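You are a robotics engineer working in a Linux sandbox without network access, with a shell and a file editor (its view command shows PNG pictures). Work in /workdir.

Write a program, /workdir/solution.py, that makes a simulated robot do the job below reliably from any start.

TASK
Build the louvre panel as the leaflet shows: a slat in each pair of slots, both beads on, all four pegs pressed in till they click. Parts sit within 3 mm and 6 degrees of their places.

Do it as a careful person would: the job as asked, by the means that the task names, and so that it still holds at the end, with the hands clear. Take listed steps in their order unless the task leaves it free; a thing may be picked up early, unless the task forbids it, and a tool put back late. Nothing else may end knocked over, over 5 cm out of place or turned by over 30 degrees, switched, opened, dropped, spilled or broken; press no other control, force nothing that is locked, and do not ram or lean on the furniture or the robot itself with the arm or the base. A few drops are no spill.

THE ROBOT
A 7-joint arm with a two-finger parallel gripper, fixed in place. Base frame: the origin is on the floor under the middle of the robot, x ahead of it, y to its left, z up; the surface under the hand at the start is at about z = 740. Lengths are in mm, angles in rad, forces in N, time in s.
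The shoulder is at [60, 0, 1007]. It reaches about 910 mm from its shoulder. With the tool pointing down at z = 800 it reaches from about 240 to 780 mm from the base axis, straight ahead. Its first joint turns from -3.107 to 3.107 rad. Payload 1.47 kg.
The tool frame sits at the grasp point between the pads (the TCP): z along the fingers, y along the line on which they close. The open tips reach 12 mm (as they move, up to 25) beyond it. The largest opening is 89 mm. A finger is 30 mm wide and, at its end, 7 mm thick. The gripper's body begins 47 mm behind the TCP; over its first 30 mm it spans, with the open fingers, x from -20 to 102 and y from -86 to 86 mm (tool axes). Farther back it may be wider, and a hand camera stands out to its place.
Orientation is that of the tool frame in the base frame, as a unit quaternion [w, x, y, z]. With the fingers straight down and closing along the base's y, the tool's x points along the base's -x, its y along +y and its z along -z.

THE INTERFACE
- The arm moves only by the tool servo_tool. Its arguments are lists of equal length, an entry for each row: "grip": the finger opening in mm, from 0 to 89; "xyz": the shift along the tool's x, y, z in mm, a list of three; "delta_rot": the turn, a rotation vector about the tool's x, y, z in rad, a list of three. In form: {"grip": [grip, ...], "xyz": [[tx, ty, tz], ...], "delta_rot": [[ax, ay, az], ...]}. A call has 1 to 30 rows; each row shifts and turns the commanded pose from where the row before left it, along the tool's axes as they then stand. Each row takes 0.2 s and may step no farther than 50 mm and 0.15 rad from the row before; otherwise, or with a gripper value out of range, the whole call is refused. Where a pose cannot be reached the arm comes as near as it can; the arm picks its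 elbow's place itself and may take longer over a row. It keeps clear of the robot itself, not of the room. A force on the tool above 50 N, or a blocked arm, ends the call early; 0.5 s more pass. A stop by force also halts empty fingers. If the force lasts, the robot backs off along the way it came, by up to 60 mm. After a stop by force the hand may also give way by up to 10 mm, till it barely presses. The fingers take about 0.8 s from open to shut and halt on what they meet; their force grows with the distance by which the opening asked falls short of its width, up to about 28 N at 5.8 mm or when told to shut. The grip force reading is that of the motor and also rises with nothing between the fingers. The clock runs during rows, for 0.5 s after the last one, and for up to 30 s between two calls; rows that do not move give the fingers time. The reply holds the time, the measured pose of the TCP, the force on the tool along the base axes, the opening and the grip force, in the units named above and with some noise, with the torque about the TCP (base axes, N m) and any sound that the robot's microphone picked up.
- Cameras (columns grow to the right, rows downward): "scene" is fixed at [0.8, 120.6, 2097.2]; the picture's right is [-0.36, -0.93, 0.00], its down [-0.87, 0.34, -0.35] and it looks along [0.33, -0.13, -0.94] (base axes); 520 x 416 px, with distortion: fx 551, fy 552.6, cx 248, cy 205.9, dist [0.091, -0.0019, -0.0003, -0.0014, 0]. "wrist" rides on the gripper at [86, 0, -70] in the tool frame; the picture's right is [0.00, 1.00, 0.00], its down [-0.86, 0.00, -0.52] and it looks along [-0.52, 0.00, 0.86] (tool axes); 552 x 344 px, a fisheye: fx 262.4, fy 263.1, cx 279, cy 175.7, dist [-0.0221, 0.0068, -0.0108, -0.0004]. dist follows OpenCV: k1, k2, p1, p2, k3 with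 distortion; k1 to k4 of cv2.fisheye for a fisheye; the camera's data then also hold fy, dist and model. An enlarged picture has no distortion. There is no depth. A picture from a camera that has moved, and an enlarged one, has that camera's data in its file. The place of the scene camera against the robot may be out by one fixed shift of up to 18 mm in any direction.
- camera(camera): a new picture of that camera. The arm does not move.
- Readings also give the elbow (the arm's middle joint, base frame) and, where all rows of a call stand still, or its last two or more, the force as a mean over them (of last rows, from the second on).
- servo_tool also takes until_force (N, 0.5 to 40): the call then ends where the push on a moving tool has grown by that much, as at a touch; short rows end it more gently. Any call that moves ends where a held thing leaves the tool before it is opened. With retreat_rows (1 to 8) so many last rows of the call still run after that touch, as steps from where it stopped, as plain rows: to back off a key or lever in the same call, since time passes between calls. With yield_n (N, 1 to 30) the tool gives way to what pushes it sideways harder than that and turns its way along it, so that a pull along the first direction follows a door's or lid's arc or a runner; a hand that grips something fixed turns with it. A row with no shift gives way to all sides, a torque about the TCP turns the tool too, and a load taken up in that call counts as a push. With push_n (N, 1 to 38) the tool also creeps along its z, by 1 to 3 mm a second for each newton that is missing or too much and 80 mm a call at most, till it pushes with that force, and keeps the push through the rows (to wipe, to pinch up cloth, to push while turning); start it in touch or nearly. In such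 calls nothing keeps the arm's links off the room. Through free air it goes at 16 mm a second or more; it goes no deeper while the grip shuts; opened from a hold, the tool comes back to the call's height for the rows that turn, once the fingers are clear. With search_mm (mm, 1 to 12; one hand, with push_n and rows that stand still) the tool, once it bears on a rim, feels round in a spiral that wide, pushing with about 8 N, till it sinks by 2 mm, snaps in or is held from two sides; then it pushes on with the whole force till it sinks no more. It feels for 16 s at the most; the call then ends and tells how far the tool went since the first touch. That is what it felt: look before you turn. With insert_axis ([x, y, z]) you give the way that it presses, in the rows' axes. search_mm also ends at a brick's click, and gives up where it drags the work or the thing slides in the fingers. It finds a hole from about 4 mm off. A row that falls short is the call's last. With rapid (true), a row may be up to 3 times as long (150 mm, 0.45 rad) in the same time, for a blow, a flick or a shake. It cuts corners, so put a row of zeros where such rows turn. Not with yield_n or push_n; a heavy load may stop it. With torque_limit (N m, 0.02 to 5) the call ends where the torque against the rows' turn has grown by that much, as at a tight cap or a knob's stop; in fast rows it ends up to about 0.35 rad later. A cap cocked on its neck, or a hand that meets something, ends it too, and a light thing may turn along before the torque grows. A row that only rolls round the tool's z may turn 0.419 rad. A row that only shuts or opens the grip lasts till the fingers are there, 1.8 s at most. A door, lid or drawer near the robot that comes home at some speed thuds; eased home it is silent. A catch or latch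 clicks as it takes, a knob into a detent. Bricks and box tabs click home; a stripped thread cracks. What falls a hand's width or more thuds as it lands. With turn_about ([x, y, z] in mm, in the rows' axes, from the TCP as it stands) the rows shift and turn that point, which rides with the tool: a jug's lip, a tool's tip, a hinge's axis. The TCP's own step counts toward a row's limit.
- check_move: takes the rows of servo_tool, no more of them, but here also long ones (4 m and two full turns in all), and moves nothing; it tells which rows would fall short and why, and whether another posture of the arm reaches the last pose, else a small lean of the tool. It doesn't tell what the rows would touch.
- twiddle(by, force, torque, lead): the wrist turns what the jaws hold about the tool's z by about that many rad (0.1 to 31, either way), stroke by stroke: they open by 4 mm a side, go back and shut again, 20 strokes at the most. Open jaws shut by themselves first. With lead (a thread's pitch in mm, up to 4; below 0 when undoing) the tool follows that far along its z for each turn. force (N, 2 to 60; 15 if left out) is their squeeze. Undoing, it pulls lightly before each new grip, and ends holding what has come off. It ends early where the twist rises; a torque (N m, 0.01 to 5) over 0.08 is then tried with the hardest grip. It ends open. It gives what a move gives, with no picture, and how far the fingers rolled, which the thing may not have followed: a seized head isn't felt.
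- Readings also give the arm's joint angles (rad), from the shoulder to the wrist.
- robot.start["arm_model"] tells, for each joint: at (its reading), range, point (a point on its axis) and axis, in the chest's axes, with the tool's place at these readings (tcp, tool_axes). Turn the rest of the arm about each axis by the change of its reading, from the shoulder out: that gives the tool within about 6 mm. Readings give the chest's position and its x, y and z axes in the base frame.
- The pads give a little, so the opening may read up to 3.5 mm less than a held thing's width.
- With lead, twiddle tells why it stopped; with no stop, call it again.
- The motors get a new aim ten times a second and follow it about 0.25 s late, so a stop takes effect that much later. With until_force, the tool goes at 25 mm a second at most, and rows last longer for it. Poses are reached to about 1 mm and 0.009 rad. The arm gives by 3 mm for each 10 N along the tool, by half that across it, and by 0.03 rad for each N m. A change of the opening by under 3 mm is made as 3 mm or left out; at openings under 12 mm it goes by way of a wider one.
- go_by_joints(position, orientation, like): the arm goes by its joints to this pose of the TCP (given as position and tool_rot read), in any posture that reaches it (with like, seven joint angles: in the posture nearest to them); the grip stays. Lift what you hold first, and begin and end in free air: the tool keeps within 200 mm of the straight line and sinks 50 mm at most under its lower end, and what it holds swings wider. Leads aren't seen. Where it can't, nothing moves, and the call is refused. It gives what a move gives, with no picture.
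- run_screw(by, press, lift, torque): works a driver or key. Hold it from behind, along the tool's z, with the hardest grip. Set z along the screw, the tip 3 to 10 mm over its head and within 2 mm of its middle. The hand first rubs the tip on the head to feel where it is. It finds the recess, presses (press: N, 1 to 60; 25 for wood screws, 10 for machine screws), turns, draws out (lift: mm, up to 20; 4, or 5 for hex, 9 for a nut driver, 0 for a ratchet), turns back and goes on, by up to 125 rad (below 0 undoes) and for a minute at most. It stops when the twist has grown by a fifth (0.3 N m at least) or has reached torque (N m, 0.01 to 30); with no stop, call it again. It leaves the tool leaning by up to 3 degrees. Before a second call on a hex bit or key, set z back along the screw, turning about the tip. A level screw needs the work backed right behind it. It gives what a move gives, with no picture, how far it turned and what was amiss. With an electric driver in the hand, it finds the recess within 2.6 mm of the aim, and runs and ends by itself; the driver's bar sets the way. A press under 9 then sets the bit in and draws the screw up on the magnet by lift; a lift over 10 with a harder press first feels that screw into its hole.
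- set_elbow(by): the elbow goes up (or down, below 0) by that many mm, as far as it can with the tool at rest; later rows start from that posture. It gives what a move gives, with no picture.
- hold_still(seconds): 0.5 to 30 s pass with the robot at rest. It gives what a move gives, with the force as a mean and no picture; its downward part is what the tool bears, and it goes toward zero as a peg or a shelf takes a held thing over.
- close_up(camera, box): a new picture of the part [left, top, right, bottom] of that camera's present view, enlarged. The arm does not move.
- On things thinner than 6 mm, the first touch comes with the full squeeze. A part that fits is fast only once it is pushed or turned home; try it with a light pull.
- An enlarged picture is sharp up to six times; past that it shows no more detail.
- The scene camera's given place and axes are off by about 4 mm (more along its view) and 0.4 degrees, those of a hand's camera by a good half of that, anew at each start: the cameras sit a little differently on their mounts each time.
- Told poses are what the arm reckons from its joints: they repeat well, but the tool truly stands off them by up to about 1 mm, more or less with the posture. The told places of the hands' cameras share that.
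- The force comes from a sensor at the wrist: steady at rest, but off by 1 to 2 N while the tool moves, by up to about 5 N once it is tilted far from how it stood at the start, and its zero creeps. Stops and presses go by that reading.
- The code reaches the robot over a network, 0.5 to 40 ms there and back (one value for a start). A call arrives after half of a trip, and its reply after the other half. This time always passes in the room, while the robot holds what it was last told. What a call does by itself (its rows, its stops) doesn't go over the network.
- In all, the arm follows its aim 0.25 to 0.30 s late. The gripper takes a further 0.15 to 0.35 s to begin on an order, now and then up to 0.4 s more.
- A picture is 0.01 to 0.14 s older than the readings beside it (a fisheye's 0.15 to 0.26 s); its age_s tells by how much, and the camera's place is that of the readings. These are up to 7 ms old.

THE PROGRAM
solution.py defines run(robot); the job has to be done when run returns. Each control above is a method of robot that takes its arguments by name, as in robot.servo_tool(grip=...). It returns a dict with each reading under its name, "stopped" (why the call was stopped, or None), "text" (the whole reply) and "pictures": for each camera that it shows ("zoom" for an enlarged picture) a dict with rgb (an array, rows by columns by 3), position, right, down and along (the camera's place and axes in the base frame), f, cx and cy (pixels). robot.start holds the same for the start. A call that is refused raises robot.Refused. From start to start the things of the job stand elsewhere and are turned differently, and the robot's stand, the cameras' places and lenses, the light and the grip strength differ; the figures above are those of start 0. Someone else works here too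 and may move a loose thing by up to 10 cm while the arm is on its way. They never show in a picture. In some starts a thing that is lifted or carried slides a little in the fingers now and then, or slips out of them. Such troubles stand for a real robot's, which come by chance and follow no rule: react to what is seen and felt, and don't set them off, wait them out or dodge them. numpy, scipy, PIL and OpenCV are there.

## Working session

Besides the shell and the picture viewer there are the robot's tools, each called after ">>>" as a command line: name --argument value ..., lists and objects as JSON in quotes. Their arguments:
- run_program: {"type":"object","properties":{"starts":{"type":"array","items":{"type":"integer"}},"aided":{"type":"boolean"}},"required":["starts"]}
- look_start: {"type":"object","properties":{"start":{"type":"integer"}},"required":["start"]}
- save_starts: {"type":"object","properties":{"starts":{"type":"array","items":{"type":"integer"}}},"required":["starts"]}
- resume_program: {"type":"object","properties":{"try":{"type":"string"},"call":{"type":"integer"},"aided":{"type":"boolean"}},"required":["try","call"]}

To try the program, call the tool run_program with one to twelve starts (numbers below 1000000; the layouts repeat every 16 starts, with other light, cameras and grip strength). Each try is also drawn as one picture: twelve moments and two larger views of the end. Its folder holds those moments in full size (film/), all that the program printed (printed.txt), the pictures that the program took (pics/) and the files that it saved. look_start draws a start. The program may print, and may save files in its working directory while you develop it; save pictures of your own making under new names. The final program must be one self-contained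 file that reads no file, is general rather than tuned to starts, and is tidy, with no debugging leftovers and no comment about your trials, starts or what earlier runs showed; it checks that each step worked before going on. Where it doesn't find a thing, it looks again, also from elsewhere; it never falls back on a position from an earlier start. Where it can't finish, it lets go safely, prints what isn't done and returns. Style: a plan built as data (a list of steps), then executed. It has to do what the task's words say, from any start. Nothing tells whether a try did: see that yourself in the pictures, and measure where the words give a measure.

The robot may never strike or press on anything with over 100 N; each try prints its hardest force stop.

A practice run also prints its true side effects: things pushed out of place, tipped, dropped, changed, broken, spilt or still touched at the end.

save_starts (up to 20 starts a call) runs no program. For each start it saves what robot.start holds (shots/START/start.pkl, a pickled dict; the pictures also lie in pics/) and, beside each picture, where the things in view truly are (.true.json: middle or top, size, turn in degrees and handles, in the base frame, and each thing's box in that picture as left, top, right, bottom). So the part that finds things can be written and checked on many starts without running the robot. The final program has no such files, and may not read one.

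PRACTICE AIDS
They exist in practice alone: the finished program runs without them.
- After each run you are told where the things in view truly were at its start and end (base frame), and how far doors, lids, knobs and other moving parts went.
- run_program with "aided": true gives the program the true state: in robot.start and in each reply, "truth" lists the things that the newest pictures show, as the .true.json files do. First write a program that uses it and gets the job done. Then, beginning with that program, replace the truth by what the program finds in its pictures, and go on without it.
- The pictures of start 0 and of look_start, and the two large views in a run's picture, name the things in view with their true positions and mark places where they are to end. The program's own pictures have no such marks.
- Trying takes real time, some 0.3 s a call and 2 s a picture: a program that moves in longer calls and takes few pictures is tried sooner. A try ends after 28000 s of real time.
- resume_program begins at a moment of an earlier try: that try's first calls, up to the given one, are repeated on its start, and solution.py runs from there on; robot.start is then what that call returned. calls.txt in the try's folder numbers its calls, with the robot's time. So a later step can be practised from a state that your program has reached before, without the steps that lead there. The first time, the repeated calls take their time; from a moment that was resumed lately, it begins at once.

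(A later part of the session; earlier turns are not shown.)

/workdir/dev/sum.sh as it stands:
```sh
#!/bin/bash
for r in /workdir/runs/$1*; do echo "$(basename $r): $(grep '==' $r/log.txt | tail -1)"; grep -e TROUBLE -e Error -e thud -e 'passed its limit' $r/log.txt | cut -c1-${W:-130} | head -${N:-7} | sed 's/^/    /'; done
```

>>> run_program --starts '[0,1,2,3,4,5,6,7]' --aided true

```text
start 0: the program crashed; ended at 0 s after 0 calls; force stops 0; side effects: none; picture: runs/019_start0/film.png
truly, at the start (base frame, mm): louvre slat middle [516.0, 378.0, 763.0], turned -95.0 degrees; louvre slat middle [513.0, 346.0, 763.0], turned -95.0 degrees; louvre slat middle [510.0, 314.0, 763.0], turned -95.0 degrees; louvre slat middle [508.0, 282.0, 763.0], turned -95.0 degrees; louvre slat middle [505.0, 251.0, 763.0], turned -95.0 degrees; louvre slat middle [503.0, 219.0, 763.0], turned -95.0 degrees; louvre slat middle [500.0, 187.0, 763.0], turned -95.0 degrees; louvre bead middle [451.0, -290.0, 747.0], turned 175.0 degrees; louvre bead middle [530.0, -359.0, 747.0], turned 169.0 degrees; bead peg middle [347.0, -382.0, 746.0], turned -169.0 degrees; bead peg middle [324.0, -448.0, 746.0], turned 101.0 degrees; bead peg middle [332.0, -172.0, 746.0], turned 150.0 degrees; bead peg middle [633.0, -222.0, 746.0], turned 92.0 degrees; louvre frame middle [480.0, -51.0, 759.0], turned -95.0 degrees; leaflet middle [811.0, 56.0, 873.0], turned -91.0 degrees
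truly, at the end (base frame, mm): louvre slat middle [516.0, 378.0, 763.0], turned -95.0 degrees; louvre slat middle [513.0, 346.0, 763.0], turned -95.0 degrees; louvre slat middle [510.0, 314.0, 763.0], turned -95.0 degrees; louvre slat middle [508.0, 282.0, 763.0], turned -95.0 degrees; louvre slat middle [505.0, 251.0, 763.0], turned -95.0 degrees; louvre slat middle [503.0, 219.0, 763.0], turned -95.0 degrees; louvre slat middle [500.0, 187.0, 763.0], turned -95.0 degrees; louvre bead middle [451.0, -290.0, 747.0], turned 175.0 degrees; louvre bead middle [530.0, -359.0, 747.0], turned 169.0 degrees; bead peg middle [347.0, -382.0, 746.0], turned -169.0 degrees; bead peg middle [324.0, -448.0, 746.0], turned 101.0 degrees; bead peg middle [332.0, -172.0, 746.0], turned 150.0 degrees; bead peg middle [633.0, -222.0, 746.0], turned 92.0 degrees; louvre frame middle [480.0, -51.0, 759.0], turned -95.0 degrees; leaflet middle [811.0, 56.0, 873.0], turned -91.0 degrees
Traceback (most recent call last):
  File "solution.py", line 1349, in <module>
    Step = collections.namedtuple("Step", "name do check arguments")
           ^^^^^^^^^^^
NameError: name 'collections' is not defined. Did you forget to import 'collections'?

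start 1: the program crashed; ended at 0 s after 0 calls; force stops 0; side effects: none; picture: runs/019_start1/film.png
truly, at the start (base frame, mm): louvre slat middle [429.0, 523.0, 763.0], turned -84.0 degrees; louvre slat middle [432.0, 491.0, 763.0], turned -84.0 degrees; louvre slat middle [436.0, 459.0, 763.0], turned -84.0 degrees; louvre slat middle [439.0, 427.0, 763.0], turned -84.0 degrees; louvre slat middle [443.0, 395.0, 763.0], turned -84.0 degrees; louvre slat middle [447.0, 364.0, 763.0], turned -84.0 degrees; louvre slat middle [450.0, 332.0, 763.0], turned -84.0 degrees; louvre bead middle [536.0, -147.0, 747.0], turned -178.0 degrees; louvre bead middle [461.0, -222.0, 747.0], turned 4.0 degrees; bead peg middle [594.0, -353.0, 746.0], turned -76.0 degrees; bead peg middle [365.0, -18.0, 746.0], turned 146.0 degrees; bead peg middle [704.0, -219.0, 746.0], turned 64.0 degrees; bead peg middle [438.0, -373.0, 746.0], turned 163.0 degrees; louvre frame middle [477.0, 94.0, 759.0], turned -84.0 degrees; leaflet middle [800.0, 98.0, 873.0], turned -79.0 degrees
truly, at the end (base frame, mm): louvre slat middle [429.0, 523.0, 763.0], turned -84.0 degrees; louvre slat middle [432.0, 491.0, 763.0], turned -84.0 degrees; louvre slat middle [436.0, 459.0, 763.0], turned -84.0 degrees; louvre slat middle [439.0, 427.0, 763.0], turned -84.0 degrees; louvre slat middle [443.0, 395.0, 763.0], turned -84.0 degrees; louvre slat middle [447.0, 364.0, 763.0], turned -84.0 degrees; louvre slat middle [450.0, 332.0, 763.0], turned -84.0 degrees; louvre bead middle [536.0, -147.0, 747.0], turned -178.0 degrees; louvre bead middle [461.0, -222.0, 747.0], turned 4.0 degrees; bead peg middle [594.0, -353.0, 746.0], turned -76.0 degrees; bead peg middle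 [365.0, -18.0, 746.0], turned 146.0 degrees; bead peg middle [704.0, -219.0, 746.0], turned 64.0 degrees; bead peg middle [438.0, -373.0, 746.0], turned 163.0 degrees; louvre frame middle [477.0, 94.0, 759.0], turned -84.0 degrees; leaflet middle [800.0, 98.0, 873.0], turned -79.0 degrees
Traceback (most recent call last):
  File "solution.py", line 1349, in <module>
    Step = collections.namedtuple("Step", "name do check arguments")
           ^^^^^^^^^^^
NameError: name 'collections' is not defined. Did you forget to import 'collections'?

start 2: the program crashed; ended at 0 s after 0 calls; force stops 0; side effects: none; picture: runs/019_start2/film.png
truly, at the start (base frame, mm): louvre slat middle [528.0, 486.0, 763.0], turned -96.0 degrees; louvre slat middle [524.0, 455.0, 763.0], turned -96.0 degrees; louvre slat middle [521.0, 423.0, 763.0], turned -96.0 degrees; louvre slat middle [517.0, 391.0, 763.0], turned -96.0 degrees; louvre slat middle [514.0, 359.0, 763.0], turned -96.0 degrees; louvre slat middle [510.0, 327.0, 763.0], turned -96.0 degrees; louvre slat middle [507.0, 296.0, 763.0], turned -96.0 degrees; louvre bead middle [448.0, -184.0, 747.0], turned 173.0 degrees; louvre bead middle [457.0, -237.0, 747.0], turned -7.0 degrees; bead peg middle [677.0, -323.0, 746.0], turned -40.0 degrees; bead peg middle [594.0, -127.0, 746.0], turned 63.0 degrees; bead peg middle [414.0, -279.0, 746.0], turned 118.0 degrees; louvre frame middle [480.0, 58.0, 759.0], turned -96.0 degrees
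truly, at the end (base frame, mm): louvre slat middle [528.0, 486.0, 763.0], turned -96.0 degrees; louvre slat middle [524.0, 455.0, 763.0], turned -96.0 degrees; louvre slat middle [521.0, 423.0, 763.0], turned -96.0 degrees; louvre slat middle [517.0, 391.0, 763.0], turned -96.0 degrees; louvre slat middle [514.0, 359.0, 763.0], turned -96.0 degrees; louvre slat middle [510.0, 327.0, 763.0], turned -96.0 degrees; louvre slat middle [507.0, 296.0, 763.0], turned -96.0 degrees; louvre bead middle [448.0, -184.0, 747.0], turned 173.0 degrees; louvre bead middle [457.0, -237.0, 747.0], turned -7.0 degrees; bead peg middle [677.0, -323.0, 746.0], turned -40.0 degrees; bead peg middle [594.0, -127.0, 746.0], turned 63.0 degrees; bead peg middle [414.0, -279.0, 746.0], turned 118.0 degrees; louvre frame middle [480.0, 58.0, 759.0], turned -96.0 degrees
Traceback (most recent call last):
  File "solution.py", line 1349, in <module>
    Step = collections.namedtuple("Step", "name do check arguments")
           ^^^^^^^^^^^
NameError: name 'collections' is not defined. Did you forget to import 'collections'?

start 3: the program crashed; ended at 0 s after 0 calls; force stops 0; side effects: none; picture: runs/019_start3/film.png
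truly, at the start (base frame, mm): louvre slat middle [512.0, 406.0, 763.0], turned -95.0 degrees; louvre slat middle [510.0, 374.0, 763.0], turned -95.0 degrees; louvre slat middle [507.0, 342.0, 763.0], turned -95.0 degrees; louvre slat middle [504.0, 310.0, 763.0], turned -95.0 degrees; louvre slat middle [501.0, 278.0, 763.0], turned -95.0 degrees; louvre slat middle [499.0, 246.0, 763.0], turned -95.0 degrees; louvre slat middle [496.0, 215.0, 763.0], turned -95.0 degrees; louvre bead middle [557.0, -532.0, 747.0], turned 8.0 degrees; louvre bead middle [403.0, -340.0, 747.0], turned -4.0 degrees; bead peg middle [271.0, -276.0, 746.0], turned -179.0 degrees; bead peg middle [334.0, -221.0, 746.0], turned -93.0 degrees; bead peg middle [404.0, -285.0, 746.0], turned -59.0 degrees; bead peg middle [296.0, -456.0, 746.0], turned -158.0 degrees; louvre frame middle [476.0, -24.0, 759.0], turned -95.0 degrees; leaflet middle [828.0, 55.0, 873.0], turned -76.0 degrees
truly, at the end (base frame, mm): louvre slat middle [512.0, 406.0, 763.0], turned -95.0 degrees; louvre slat middle [510.0, 374.0, 763.0], turned -95.0 degrees; louvre slat middle [507.0, 342.0, 763.0], turned -95.0 degrees; louvre slat middle [504.0, 310.0, 763.0], turned -95.0 degrees; louvre slat middle [501.0, 278.0, 763.0], turned -95.0 degrees; louvre slat middle [499.0, 246.0, 763.0], turned -95.0 degrees; louvre slat middle [496.0, 215.0, 763.0], turned -95.0 degrees; louvre bead middle [557.0, -532.0, 747.0], turned 8.0 degrees; louvre bead middle [403.0, -340.0, 747.0], turned -4.0 degrees; bead peg middle [271.0, -276.0, 746.0], turned -179.0 degrees; bead peg middle [334.0, -221.0, 746.0], turned -93.0 degrees; bead peg middle [404.0, -285.0, 746.0], turned -59.0 degrees; bead peg middle [296.0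, -456.0, 746.0], turned -158.0 degrees; louvre frame middle [476.0, -24.0, 759.0], turned -95.0 degrees; leaflet middle [828.0, 55.0, 873.0], turned -76.0 degrees
Traceback (most recent call last):
  File "solution.py", line 1349, in <module>
    Step = collections.namedtuple("Step", "name do check arguments")
           ^^^^^^^^^^^
NameError: name 'collections' is not defined. Did you forget to import 'collections'?

start 4: the program crashed; ended at 0 s after 0 calls; force stops 0; side effects: none; picture: runs/019_start4/film.png
truly, at the start (base frame, mm): louvre slat middle [631.0, 464.0, 763.0], turned -91.0 degrees; louvre slat middle [630.0, 432.0, 763.0], turned -91.0 degrees; louvre slat middle [630.0, 400.0, 763.0], turned -91.0 degrees; louvre slat middle [629.0, 368.0, 763.0], turned -91.0 degrees; louvre slat middle [628.0, 336.0, 763.0], turned -91.0 degrees; louvre slat middle [627.0, 304.0, 763.0], turned -91.0 degrees; louvre slat middle [627.0, 272.0, 763.0], turned -91.0 degrees; louvre bead middle [560.0, -199.0, 747.0], turned -12.0 degrees; louvre bead middle [455.0, -421.0, 747.0], turned 88.0 degrees; bead peg middle [721.0, -434.0, 746.0], turned -27.0 degrees; bead peg middle [736.0, -173.0, 746.0], turned -135.0 degrees; bead peg middle [701.0, -291.0, 746.0], turned -110.0 degrees; bead peg middle [451.0, -54.0, 746.0], turned -145.0 degrees; louvre frame middle [621.0, 33.0, 759.0], turned -91.0 degrees
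truly, at the end (base frame, mm): louvre slat middle [631.0, 464.0, 763.0], turned -91.0 degrees; louvre slat middle [630.0, 432.0, 763.0], turned -91.0 degrees; louvre slat middle [630.0, 400.0, 763.0], turned -91.0 degrees; louvre slat middle [629.0, 368.0, 763.0], turned -91.0 degrees; louvre slat middle [628.0, 336.0, 763.0], turned -91.0 degrees; louvre slat middle [627.0, 304.0, 763.0], turned -91.0 degrees; louvre slat middle [627.0, 272.0, 763.0], turned -91.0 degrees; louvre bead middle [560.0, -199.0, 747.0], turned -12.0 degrees; louvre bead middle [455.0, -421.0, 747.0], turned 88.0 degrees; bead peg middle [721.0, -434.0, 746.0], turned -27.0 degrees; bead peg middle [736.0, -173.0, 746.0], turned -135.0 degrees; bead peg middle [701.0, -291.0, 746.0], turned -110.0 degrees; bead peg middle [451.0, -54.0, 746.0], turned -145.0 degrees; louvre frame middle [621.0, 33.0, 759.0], turned -91.0 degrees
Traceback (most recent call last):
  File "solution.py", line 1349, in <module>
    Step = collections.namedtuple("Step", "name do check arguments")
           ^^^^^^^^^^^
NameError: name 'collections' is not defined. Did you forget to import 'collections'?

start 5: the program crashed; ended at 0 s after 0 calls; force stops 0; side effects: none; picture: runs/019_start5/film.png
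truly, at the start (base frame, mm): louvre slat middle [472.0, 324.0, 763.0], turned -91.0 degrees; louvre slat middle [471.0, 292.0, 763.0], turned -91.0 degrees; louvre slat middle [470.0, 260.0, 763.0], turned -91.0 degrees; louvre slat middle [469.0, 228.0, 763.0], turned -91.0 degrees; louvre slat middle [469.0, 196.0, 763.0], turned -91.0 degrees; louvre slat middle [468.0, 164.0, 763.0], turned -91.0 degrees; louvre slat middle [467.0, 132.0, 763.0], turned -91.0 degrees; louvre bead middle [395.0, -341.0, 747.0], turned -17.0 degrees; louvre bead middle [439.0, -577.0, 747.0], turned -170.0 degrees; bead peg middle [628.0, -434.0, 746.0], turned -154.0 degrees; bead peg middle [291.0, -95.0, 746.0], turned -180.0 degrees; bead peg middle [666.0, -358.0, 746.0], turned -52.0 degrees; bead peg middle [629.0, -166.0, 746.0], turned 87.0 degrees; louvre frame middle [461.0, -107.0, 759.0], turned -91.0 degrees
truly, at the end (base frame, mm): louvre slat middle [472.0, 324.0, 763.0], turned -91.0 degrees; louvre slat middle [471.0, 292.0, 763.0], turned -91.0 degrees; louvre slat middle [470.0, 260.0, 763.0], turned -91.0 degrees; louvre slat middle [469.0, 228.0, 763.0], turned -91.0 degrees; louvre slat middle [469.0, 196.0, 763.0], turned -91.0 degrees; louvre slat middle [468.0, 164.0, 763.0], turned -91.0 degrees; louvre slat middle [467.0, 132.0, 763.0], turned -91.0 degrees; louvre bead middle [395.0, -341.0, 747.0], turned -17.0 degrees; louvre bead middle [439.0, -577.0, 747.0], turned -170.0 degrees; bead peg middle [628.0, -434.0, 746.0], turned -154.0 degrees; bead peg middle [291.0, -95.0, 746.0], turned -180.0 degrees; bead peg middle [666.0, -358.0, 746.0], turned -52.0 degrees; bead peg middle [629.0, -166.0, 746.0], turned 87.0 degrees; louvre frame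 middle [461.0, -107.0, 759.0], turned -91.0 degrees
Traceback (most recent call last):
  File "solution.py", line 1349, in <module>
    Step = collections.namedtuple("Step", "name do check arguments")
           ^^^^^^^^^^^
NameError: name 'collections' is not defined. Did you forget to import 'collections'?

start 6: the program crashed; ended at 0 s after 0 calls; force stops 0; side effects: none; picture: runs/019_start6/film.png
truly, at the start (base frame, mm): louvre slat middle [460.0, 403.0, 763.0], turned -90.0 degrees; louvre slat middle [460.0, 371.0, 763.0], turned -90.0 degrees; louvre slat middle [459.0, 339.0, 763.0], turned -90.0 degrees; louvre slat middle [459.0, 307.0, 763.0], turned -90.0 degrees; louvre slat middle [459.0, 275.0, 763.0], turned -90.0 degrees; louvre slat middle [459.0, 243.0, 763.0], turned -90.0 degrees; louvre slat middle [459.0, 211.0, 763.0], turned -90.0 degrees; louvre bead middle [491.0, -261.0, 747.0], turned -177.0 degrees; louvre bead middle [594.0, -448.0, 747.0], turned 69.0 degrees; bead peg middle [320.0, -423.0, 746.0], turned -18.0 degrees; bead peg middle [630.0, -192.0, 746.0], turned 116.0 degrees; bead peg middle [319.0, -492.0, 746.0], turned -169.0 degrees; bead peg middle [475.0, -506.0, 746.0], turned 108.0 degrees; louvre frame middle [459.0, -28.0, 759.0], turned -90.0 degrees; leaflet middle [799.0, -1.0, 873.0], turned -84.0 degrees
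truly, at the end (base frame, mm): louvre slat middle [460.0, 403.0, 763.0], turned -90.0 degrees; louvre slat middle [460.0, 371.0, 763.0], turned -90.0 degrees; louvre slat middle [459.0, 339.0, 763.0], turned -90.0 degrees; louvre slat middle [459.0, 307.0, 763.0], turned -90.0 degrees; louvre slat middle [459.0, 275.0, 763.0], turned -90.0 degrees; louvre slat middle [459.0, 243.0, 763.0], turned -90.0 degrees; louvre slat middle [459.0, 211.0, 763.0], turned -90.0 degrees; louvre bead middle [491.0, -261.0, 747.0], turned -177.0 degrees; louvre bead middle [594.0, -448.0, 747.0], turned 69.0 degrees; bead peg middle [320.0, -423.0, 746.0], turned -18.0 degrees; bead peg middle [630.0, -192.0, 746.0], turned 116.0 degrees; bead peg middle [319.0, -492.0, 746.0], turned -169.0 degrees; bead peg middle [475.0, -506.0, 746.0], turned 108.0 degrees; louvre frame middle [459.0, -28.0, 759.0], turned -90.0 degrees; leaflet middle [799.0, -1.0, 873.0], turned -84.0 degrees
Traceback (most recent call last):
  File "solution.py", line 1349, in <module>
    Step = collections.namedtuple("Step", "name do check arguments")
           ^^^^^^^^^^^
NameError: name 'collections' is not defined. Did you forget to import 'collections'?

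start 7: the program crashed; ended at 0 s after 0 calls; force stops 0; side effects: none; picture: runs/019_start7/film.png
truly, at the start (base frame, mm): louvre slat middle [510.0, 305.0, 763.0], turned -95.0 degrees; louvre slat middle [508.0, 273.0, 763.0], turned -95.0 degrees; louvre slat middle [505.0, 241.0, 763.0], turned -95.0 degrees; louvre slat middle [502.0, 209.0, 763.0], turned -95.0 degrees; louvre slat middle [499.0, 177.0, 763.0], turned -95.0 degrees; louvre slat middle [496.0, 145.0, 763.0], turned -95.0 degrees; louvre slat middle [493.0, 113.0, 763.0], turned -95.0 degrees; louvre bead middle [301.0, -351.0, 747.0], turned 90.0 degrees; louvre bead middle [566.0, -457.0, 747.0], turned 175.0 degrees; bead peg middle [399.0, -400.0, 746.0], turned 41.0 degrees; bead peg middle [546.0, -533.0, 746.0], turned 142.0 degrees; bead peg middle [630.0, -341.0, 746.0], turned -40.0 degrees; bead peg middle [594.0, -554.0, 746.0], turned 102.0 degrees; louvre frame middle [472.0, -125.0, 759.0], turned -95.0 degrees
truly, at the end (base frame, mm): louvre slat middle [510.0, 305.0, 763.0], turned -95.0 degrees; louvre slat middle [508.0, 273.0, 763.0], turned -95.0 degrees; louvre slat middle [505.0, 241.0, 763.0], turned -95.0 degrees; louvre slat middle [502.0, 209.0, 763.0], turned -95.0 degrees; louvre slat middle [499.0, 177.0, 763.0], turned -95.0 degrees; louvre slat middle [496.0, 145.0, 763.0], turned -95.0 degrees; louvre slat middle [493.0, 113.0, 763.0], turned -95.0 degrees; louvre bead middle [301.0, -351.0, 747.0], turned 90.0 degrees; louvre bead middle [566.0, -457.0, 747.0], turned 175.0 degrees; bead peg middle [399.0, -400.0, 746.0], turned 41.0 degrees; bead peg middle [546.0, -533.0, 746.0], turned 142.0 degrees; bead peg middle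 [630.0, -341.0, 746.0], turned -40.0 degrees; bead peg middle [594.0, -554.0, 746.0], turned 102.0 degrees; louvre frame middle [472.0, -125.0, 759.0], turned -95.0 degrees
Traceback (most recent call last):
  File "solution.py", line 1349, in <module>
    Step = collections.namedtuple("Step", "name do check arguments")
           ^^^^^^^^^^^
NameError: name 'collections' is not defined. Did you forget to import 'collections'?
```

```bash
cd /workdir; dev/sum.sh 019
```

```text
019_start0: 
019_start1: 
019_start2: 
019_start3: 
019_start4: 
019_start5: 
019_start6: 
019_start7: grep: /workdir/runs/019_start0/log.txt: No such file or directory
grep: /workdir/runs/019_start0/log.txt: No such file or directory
grep: /workdir/runs/019_start1/log.txt: No such file or directory
grep: /workdir/runs/019_start1/log.txt: No such file or directory
grep: /workdir/runs/019_start2/log.txt: No such file or directory
grep: /workdir/runs/019_start2/log.txt: No such file or directory
grep: /workdir/runs/019_start3/log.txt: No such file or directory
grep: /workdir/runs/019_start3/log.txt: No such file or directory
grep: /workdir/runs/019_start4/log.txt: No such file or directory
grep: /workdir/runs/019_start4/log.txt: No such file or directory
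grep: /workdir/runs/019_start5/log.txt: No such file or directory
grep: /workdir/runs/019_start5/log.txt: No such file or directory
grep: /workdir/runs/019_start6/log.txt: No such file or directory
grep: /workdir/runs/019_start6/log.txt: No such file or directory
grep: /workdir/runs/019_start7/log.txt: No such file or directory
grep: /workdir/runs/019_start7/log.txt: No such file or directory
```

```bash
cd /workdir && cat build.sh && wc -l src/*.py dev/* && cat src/10_geometry.py src/20_parts.py src/30_arm.py
```

```text
#!/bin/bash
# ./build.sh [dev files...]  -> solution.py
cd /workdir; cat src/*.py "$@" > solution.py; python3 -c "import ast;ast.parse(open('solution.py').read())"
  106 src/10_geometry.py
   98 src/20_parts.py
  108 src/30_arm.py
  252 src/40_vision.py
  179 src/50_bench.py
  313 src/60_worker.py
  326 src/70_steps.py
   60 dev/base.py
   54 dev/debug.py
    5 dev/ed.py
   28 dev/ex1.py
   58 dev/ex2.py
   20 dev/ex3.py
   36 dev/ex4.py
    6 dev/from_beads.py
   10 dev/holds.py
    4 dev/lg.sh
   13 dev/load.py
   12 dev/moves.py
    9 dev/refit.py
    8 dev/show.py
    2 dev/sum.sh
   45 dev/tools.py
   15 dev/viz.py
 1767 total
"""Builds the louvre panel: seven slats, two beads, four pegs.

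Everything is found with the wrist camera, which is calibrated on the frame's
four holes. Poses are 4 x 4 matrices in the base frame, lengths are in mm.
"""
import functools
import itertools

import cv2
import numpy as np
from scipy.ndimage import gaussian_filter1d
from scipy.optimize import least_squares
from scipy.spatial import cKDTree
from scipy.spatial.transform import Rotation

X, Y, Z = np.eye(3)
DEG = np.pi / 180


class Trouble(Exception):
    """A step did not work out."""


# ---------------------------------------------------------------- geometry

def unit(v):
    return v / np.linalg.norm(v, axis=-1, keepdims=True)


def level(v):
    """The horizontal direction of a vector."""
    return unit(np.array([v[0], v[1], 0.0]))


def heading(v):
    return np.arctan2(v[1], v[0])


def pose(place=(0, 0, 0), axes=np.eye(3)):
    result = np.eye(4)
    result[:3, :3], result[:3, 3] = axes, place
    return result


def pose_yz(place, y, z):
    return pose(place, np.column_stack([np.cross(y, z), y, z]))


def shift(x=0.0, y=0.0, z=0.0):
    return pose((x, y, z))


def turn(axis, angle):
    return pose(axes=Rotation.from_rotvec(axis * angle).as_matrix())


def nudge(step):
    """The pose of a shift (first three numbers) and a turn (last three)."""
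    return pose(step[:3], Rotation.from_rotvec(step[3:]).as_matrix())


def inverse(a):
    return pose(-a[:3, :3].T @ a[:3, 3], a[:3, :3].T)


def step_between(a, b):
    """The step for which a @ nudge(step) is b."""
    change = inverse(a) @ b
    return np.r_[change[:3, 3], Rotation.from_matrix(change[:3, :3]).as_rotvec()]


def apart(a, b):
    """The distance and the angle between two poses."""
    step = step_between(a, b)
    return np.linalg.norm(step[:3]), np.linalg.norm(step[3:])


def moved(a, points):
    return np.asarray(points, float) @ a[:3, :3].T + a[:3, 3]


def corners(xs, ys, zs):
    return np.array(list(itertools.product(xs, ys, zs)), float)


def box_skin(xs, ys, zs, pitch):
    """Points all over the surface of a box."""
    ticks = [np.linspace(a, b, int(np.ceil(abs(b - a) / pitch)) + 1) for a, b in (xs, ys, zs)]
    points = np.stack(np.meshgrid(*ticks), -1).reshape(-1, 3)
    return points[((points == points.min(0)) | (points == points.max(0))).any(1)]


class Box:
    """A solid box, given by its ranges in the axes of a pose."""

    def __init__(self, where, xs, ys, zs):
        ranges = np.array([xs, ys, zs], float)
        self.into = inverse(where @ pose(ranges.mean(1)))
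        self.half = np.ptp(ranges, axis=1) / 2
        self.top = moved(where, corners(*ranges))[:, 2].max()

    def distance(self, points):
        beyond = np.abs(moved(self.into, points)) - self.half
        return np.linalg.norm(np.maximum(beyond, 0), axis=-1) + np.minimum(beyond.max(-1), 0)


# ------------------------------------------------------------------- parts

TABLE_Z = 740.0      # first guess; measured together with the frame
TABLE_TINT = np.array([0.88, 1.0, 1.2])
WIDE_OPEN = 89.0
HOVER = 50.0         # height over a grasp for the last look

# The frame's axes: origin amid its holes on the rebate's floor, x along the
# beads toward the side that the slots lean to, z up.
REBATE_HEIGHT, RIM = 35.0, 4.0
FRAME_HOLES = corners((-100, 100), (-78, 78), (0,))
SLOT_LEAN = 35 * DEG
SLOT_MOUTHS = 10.3 + 36.0 * np.arange(-3, 4)
SLAT_SEAT = 19.4     # from a slot's mouth down to the middle of its slat
BEAD_HEIGHT = 14.0
BEAD_HOLES = corners((-100, 100), (4.5,), (7,))
BEAD_PLACE = shift(y=73.5, z=7)
PEG_TIP, PEG_HEAD = 32.5, 13.0
PEG_SLOPE = 9 * DEG  # a lying peg rests on its head and its tip
LEAFLET_LEAN = 27 * DEG


def bevelled(size, bevel):
    half = np.array(size) / 2
    return np.vstack([corners(*[(-h, h) for h in half - bevel * (1 - axis)]) for axis in np.eye(3)])


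def turned(profile):
    angles = np.arange(0, 360, 10) * DEG
    return np.array([(r * np.cos(a), r * np.sin(a), z) for z, r in profile for a in angles])


class Part:
    """A kind of thing: its colour, its convex solids and the ways it rests over the table."""

    def __init__(self, name, colour, solids, rests, yaws):
        self.name, self.colour, self.solids, self.rests = name, colour, solids, rests
        self.yaws = np.array(yaws) * DEG
        self.vertices = np.vstack(solids)
        self.ranges = [np.column_stack([solid.min(0), solid.max(0)]) for solid in solids]
        self.skin = np.vstack([box_skin(*ranges, 8) for ranges in self.ranges])
        self.radius = np.linalg.norm(self.vertices, axis=1).max()

    def boxes(self, where):
        return [Box(where, *ranges) for ranges in self.ranges]


SLAT = Part("slat", "pale", [bevelled((139, 7, 35), 1.5)],
            [shift(z=23.5), shift(z=3.5) @ turn(X, 90 * DEG)], range(0, 180, 4))
BEAD = Part("bead", "green", [bevelled((283, 26, 14), 0.5)], [shift(z=7)], range(0, 180, 4))
PEG = Part("peg", "brown",
           [turned([(-6.5, 5.5), (-4.5, 7.5), (6.5, 7.5)]), turned([(6.5, 3.5), (31, 3.5), (PEG_TIP, 2)])],
           [shift(z=8.4) @ turn(Y, 90 * DEG + PEG_SLOPE)], range(0, 360, 15))
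BLOCK = Part("block", "wood", [bevelled((184, 40, 30), 0.5)], [shift(z=15)], range(0, 180, 5))
COMB = Part("rack", "brown",  # the piece of the rack around one slat
            [corners(xs, (-17, 17), (-23.5, -1)) for xs in ((-59, -38), (38, 59))], [], [])
CLEATS = Part("cleats", "brown",  # they hold the frame, with some play
              [corners(xs, ys, (-35, -21)) * (side, side, 1)
               for xs, ys in (((170, 190), (-32, 32)), ((-52, 52), (97, 117))) for side in (1, -1)], [], [])
FRAME = Part("frame", "wood",
             [corners(xs, ys, (-REBATE_HEIGHT, RIM)) for xs, ys in (
                 ((-170, -142), (-97, 97)), ((142, 170), (-97, 97)),
                 ((-142, 142), (-97, -60)), ((-142, 142), (60, 97)))],
             [shift(z=REBATE_HEIGHT)], range(0, 180, 4))


def frame_boxes(frame):
    low = -REBATE_HEIGHT
    half = [((142, 170), (-97, 97), (low, RIM)), ((-142, 142), (87, 97), (low, RIM)), ((-142, 142), (60, 87), (low, 0))]
    return [Box(frame @ turn(Z, yaw), *ranges) for yaw in (0, np.pi) for ranges in half]


def tip_reach(opening):
    """How far the finger tips stand out beyond the TCP."""
    return np.interp(opening, (0, 20, 45, 65, 89), (24.6, 25.0, 23.4, 19.8, 12.0))


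def hand_boxes(opening):
    """The ranges of the hand's pieces in the tool's axes: those of the fingers, those of the body."""
    tip, gap = tip_reach(opening), opening / 2
    finger = [((-15.5, 15.5), (gap, gap + 7), (tip - 40, tip)),
              ((-8, 8), (gap + 7, gap + 14), (tip - 40, tip - 9)),
              ((-15, 15), (gap + 2, gap + 19), (tip - 50, tip - 40)),
              ((-15, 15), (gap + 5, gap + 33), (tip - 57, tip - 50)),
              ((-12, 12), (gap + 5, min(gap + 52, 86)), (tip - 72, tip - 57))]
    fingers = finger + [(xs, (-ys[1], -ys[0]), zs) for xs, ys, zs in finger]
    body = [((-28, 28), (-53, 53), (-80, -47)), ((-37, 37), (-53, 53), (-150, -80)),
            ((70, 108), (-13, 13), (-96, -60)), ((37, 80), (-6, 6), (-125, -85)),
            ((-56, -33), (-15, 15), (-122, -80)), ((-40, 40), (-40, 40), (-290, -150))]
    return fingers, body


@functools.lru_cache(maxsize=None)
def hand_skin(opening):
    fingers, body = hand_boxes(opening)
    return np.vstack([box_skin(*ranges, 6) for ranges in fingers] + [box_skin(*ranges, 18) for ranges in body])


# --------------------------------------------------------------------- arm

class Kinematics:
    """The arm's joints, from the model that the robot tells."""

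    def __init__(self, start):
        model = start["arm_model"]
        chest = pose(start["chest position"], np.transpose(start["chest axes"]))
        self.zero = np.array(model["at"])
        self.low, self.high = np.transpose(model["range"]) + [[0.12], [-0.12]]
        self.low[3] = 0.65  # short of the stretched elbow
        self.points = moved(chest, model["point"])
        self.axes = unit(np.array(model["axis"]) @ chest[:3, :3].T)
        axes = Rotation.from_matrix(np.transpose(model["tool_axes"])).as_matrix()
        self.tool = chest @ pose(model["tcp"], axes)
        self.shoulder = self.points[0]

    def forward(self, joints):
        """The tool's pose, and a point and an axis for each joint."""
        turns = Rotation.from_rotvec(self.axes * (joints - self.zero)[:, None]).as_matrix()
        chain, points, axes = np.eye(4), [], []
        for point, axis, rotation in zip(self.points, self.axes, turns):
            points.append(moved(chain, point))
            axes.append(chain[:3, :3] @ axis)
            chain = chain @ pose(point - rotation @ point, rotation)
        return chain @ self.tool, np.array(points), np.array(axes)

    def solve(self, goal):
        """Joint angles with the elbow up that reach a pose, or None."""
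        wrist = moved(goal, [0, 0, -247]) - self.shoulder
        if np.linalg.norm(wrist) > 720:
            return None
        joints = np.array([heading(wrist), 0, 0, 1.9, 0, 1.24, 0])
        rest = inverse(self.forward(joints)[0]) @ goal
        joints[6] = np.arctan2(rest[1, 0] - rest[0, 1], rest[0, 0] + rest[1, 1])
        ease = np.array([1, 1, 0.1, 1, 0.6, 1, 1])
        for _ in range(50):
            tool, points, axes = self.forward(joints)
            error = (step_between(tool, goal).reshape(2, 3) @ tool[:3, :3].T / [[300], [1]]).ravel()
            if np.linalg.norm(error) < 1e-3:
                return joints
            slope = np.vstack([np.cross(axes, tool[:3, 3] - points).T / 300, axes.T])
            step = ease * (slope.T @ np.linalg.solve(slope * ease @ slope.T + 1e-3 * np.eye(6), error))
            joints = np.clip(joints + step * min(1, 0.3 / np.abs(step).max()), self.low, self.high)
        return None


class Arm:
    """Moves the tool and keeps track of the pose that was last commanded."""

    def __init__(self, robot):
        self.robot = robot
        self.kinematics = Kinematics(robot.start)
        self.opening, self.clicks = WIDE_OPEN, 0
        self.note(robot.start)
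        self.aim = self.at

    def note(self, reply):
        w, x, y, z = reply["tool_rot"]
        self.at = pose(reply["position"], Rotation.from_quat([x, y, z, w]).as_matrix())
        self.joints = np.array(reply["joint angles"])
        self.force = np.array(reply["wrist_force"])
        self.width = reply["width"]
        self.clicks += any(sound in str(reply.get("heard")) for sound in ("snap", "click"))
        return not reply["stopped"]

    def line(self, goal, step=20.0, touch=None):
        """Goes straight to a pose; False if it stopped short, as at a touch of that force."""
        distance, angle = apart(self.aim, goal)
        count = max(1, int(np.ceil(max(distance / step, angle / 0.1))))
        whole = step_between(self.aim, goal)
        way = [self.aim @ nudge(whole * i / count) for i in range(count + 1)]
        rows = [step_between(a, b) for a, b in zip(way, way[1:])]
        options = {"until_force": touch} if touch else {}
        for first in range(0, count, 30):
            batch = rows[first:first + 30]
            went = self.note(self.robot.servo_tool(
                grip=[self.opening] * len(batch), xyz=[row[:3].tolist() for row in batch],
                delta_rot=[row[3:].tolist() for row in batch], **options))
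            if not went:
                weighted = whole * np.repeat([1, 100 ** 2], 3)
                share = step_between(way[0], self.at) @ weighted / max(whole @ weighted, 1e-9)
                self.aim = way[0] @ nudge(whole * share)
                if apart(self.aim, self.at)[0] > 3:
                    self.aim = self.at
                return False
        self.aim = goal
        return True

    def swing(self, goal, joints):
        """Goes to a pose by the joints, which also sets the commanded pose anew."""
        x, y, z, w = Rotation.from_matrix(goal[:3, :3]).as_quat().tolist()
        try:
            went = self.note(self.robot.go_by_joints(
                position=goal[:3, 3].tolist(), orientation=[w, x, y, z], like=joints.tolist()))
        except self.robot.Refused:
            return False
        self.aim = goal if went else self.at
        return went

    def grip(self, opening):
        self.opening = float(opening)
        self.line(self.aim)

    def rest(self):
        self.note(self.robot.hold_still(seconds=0.5))
```

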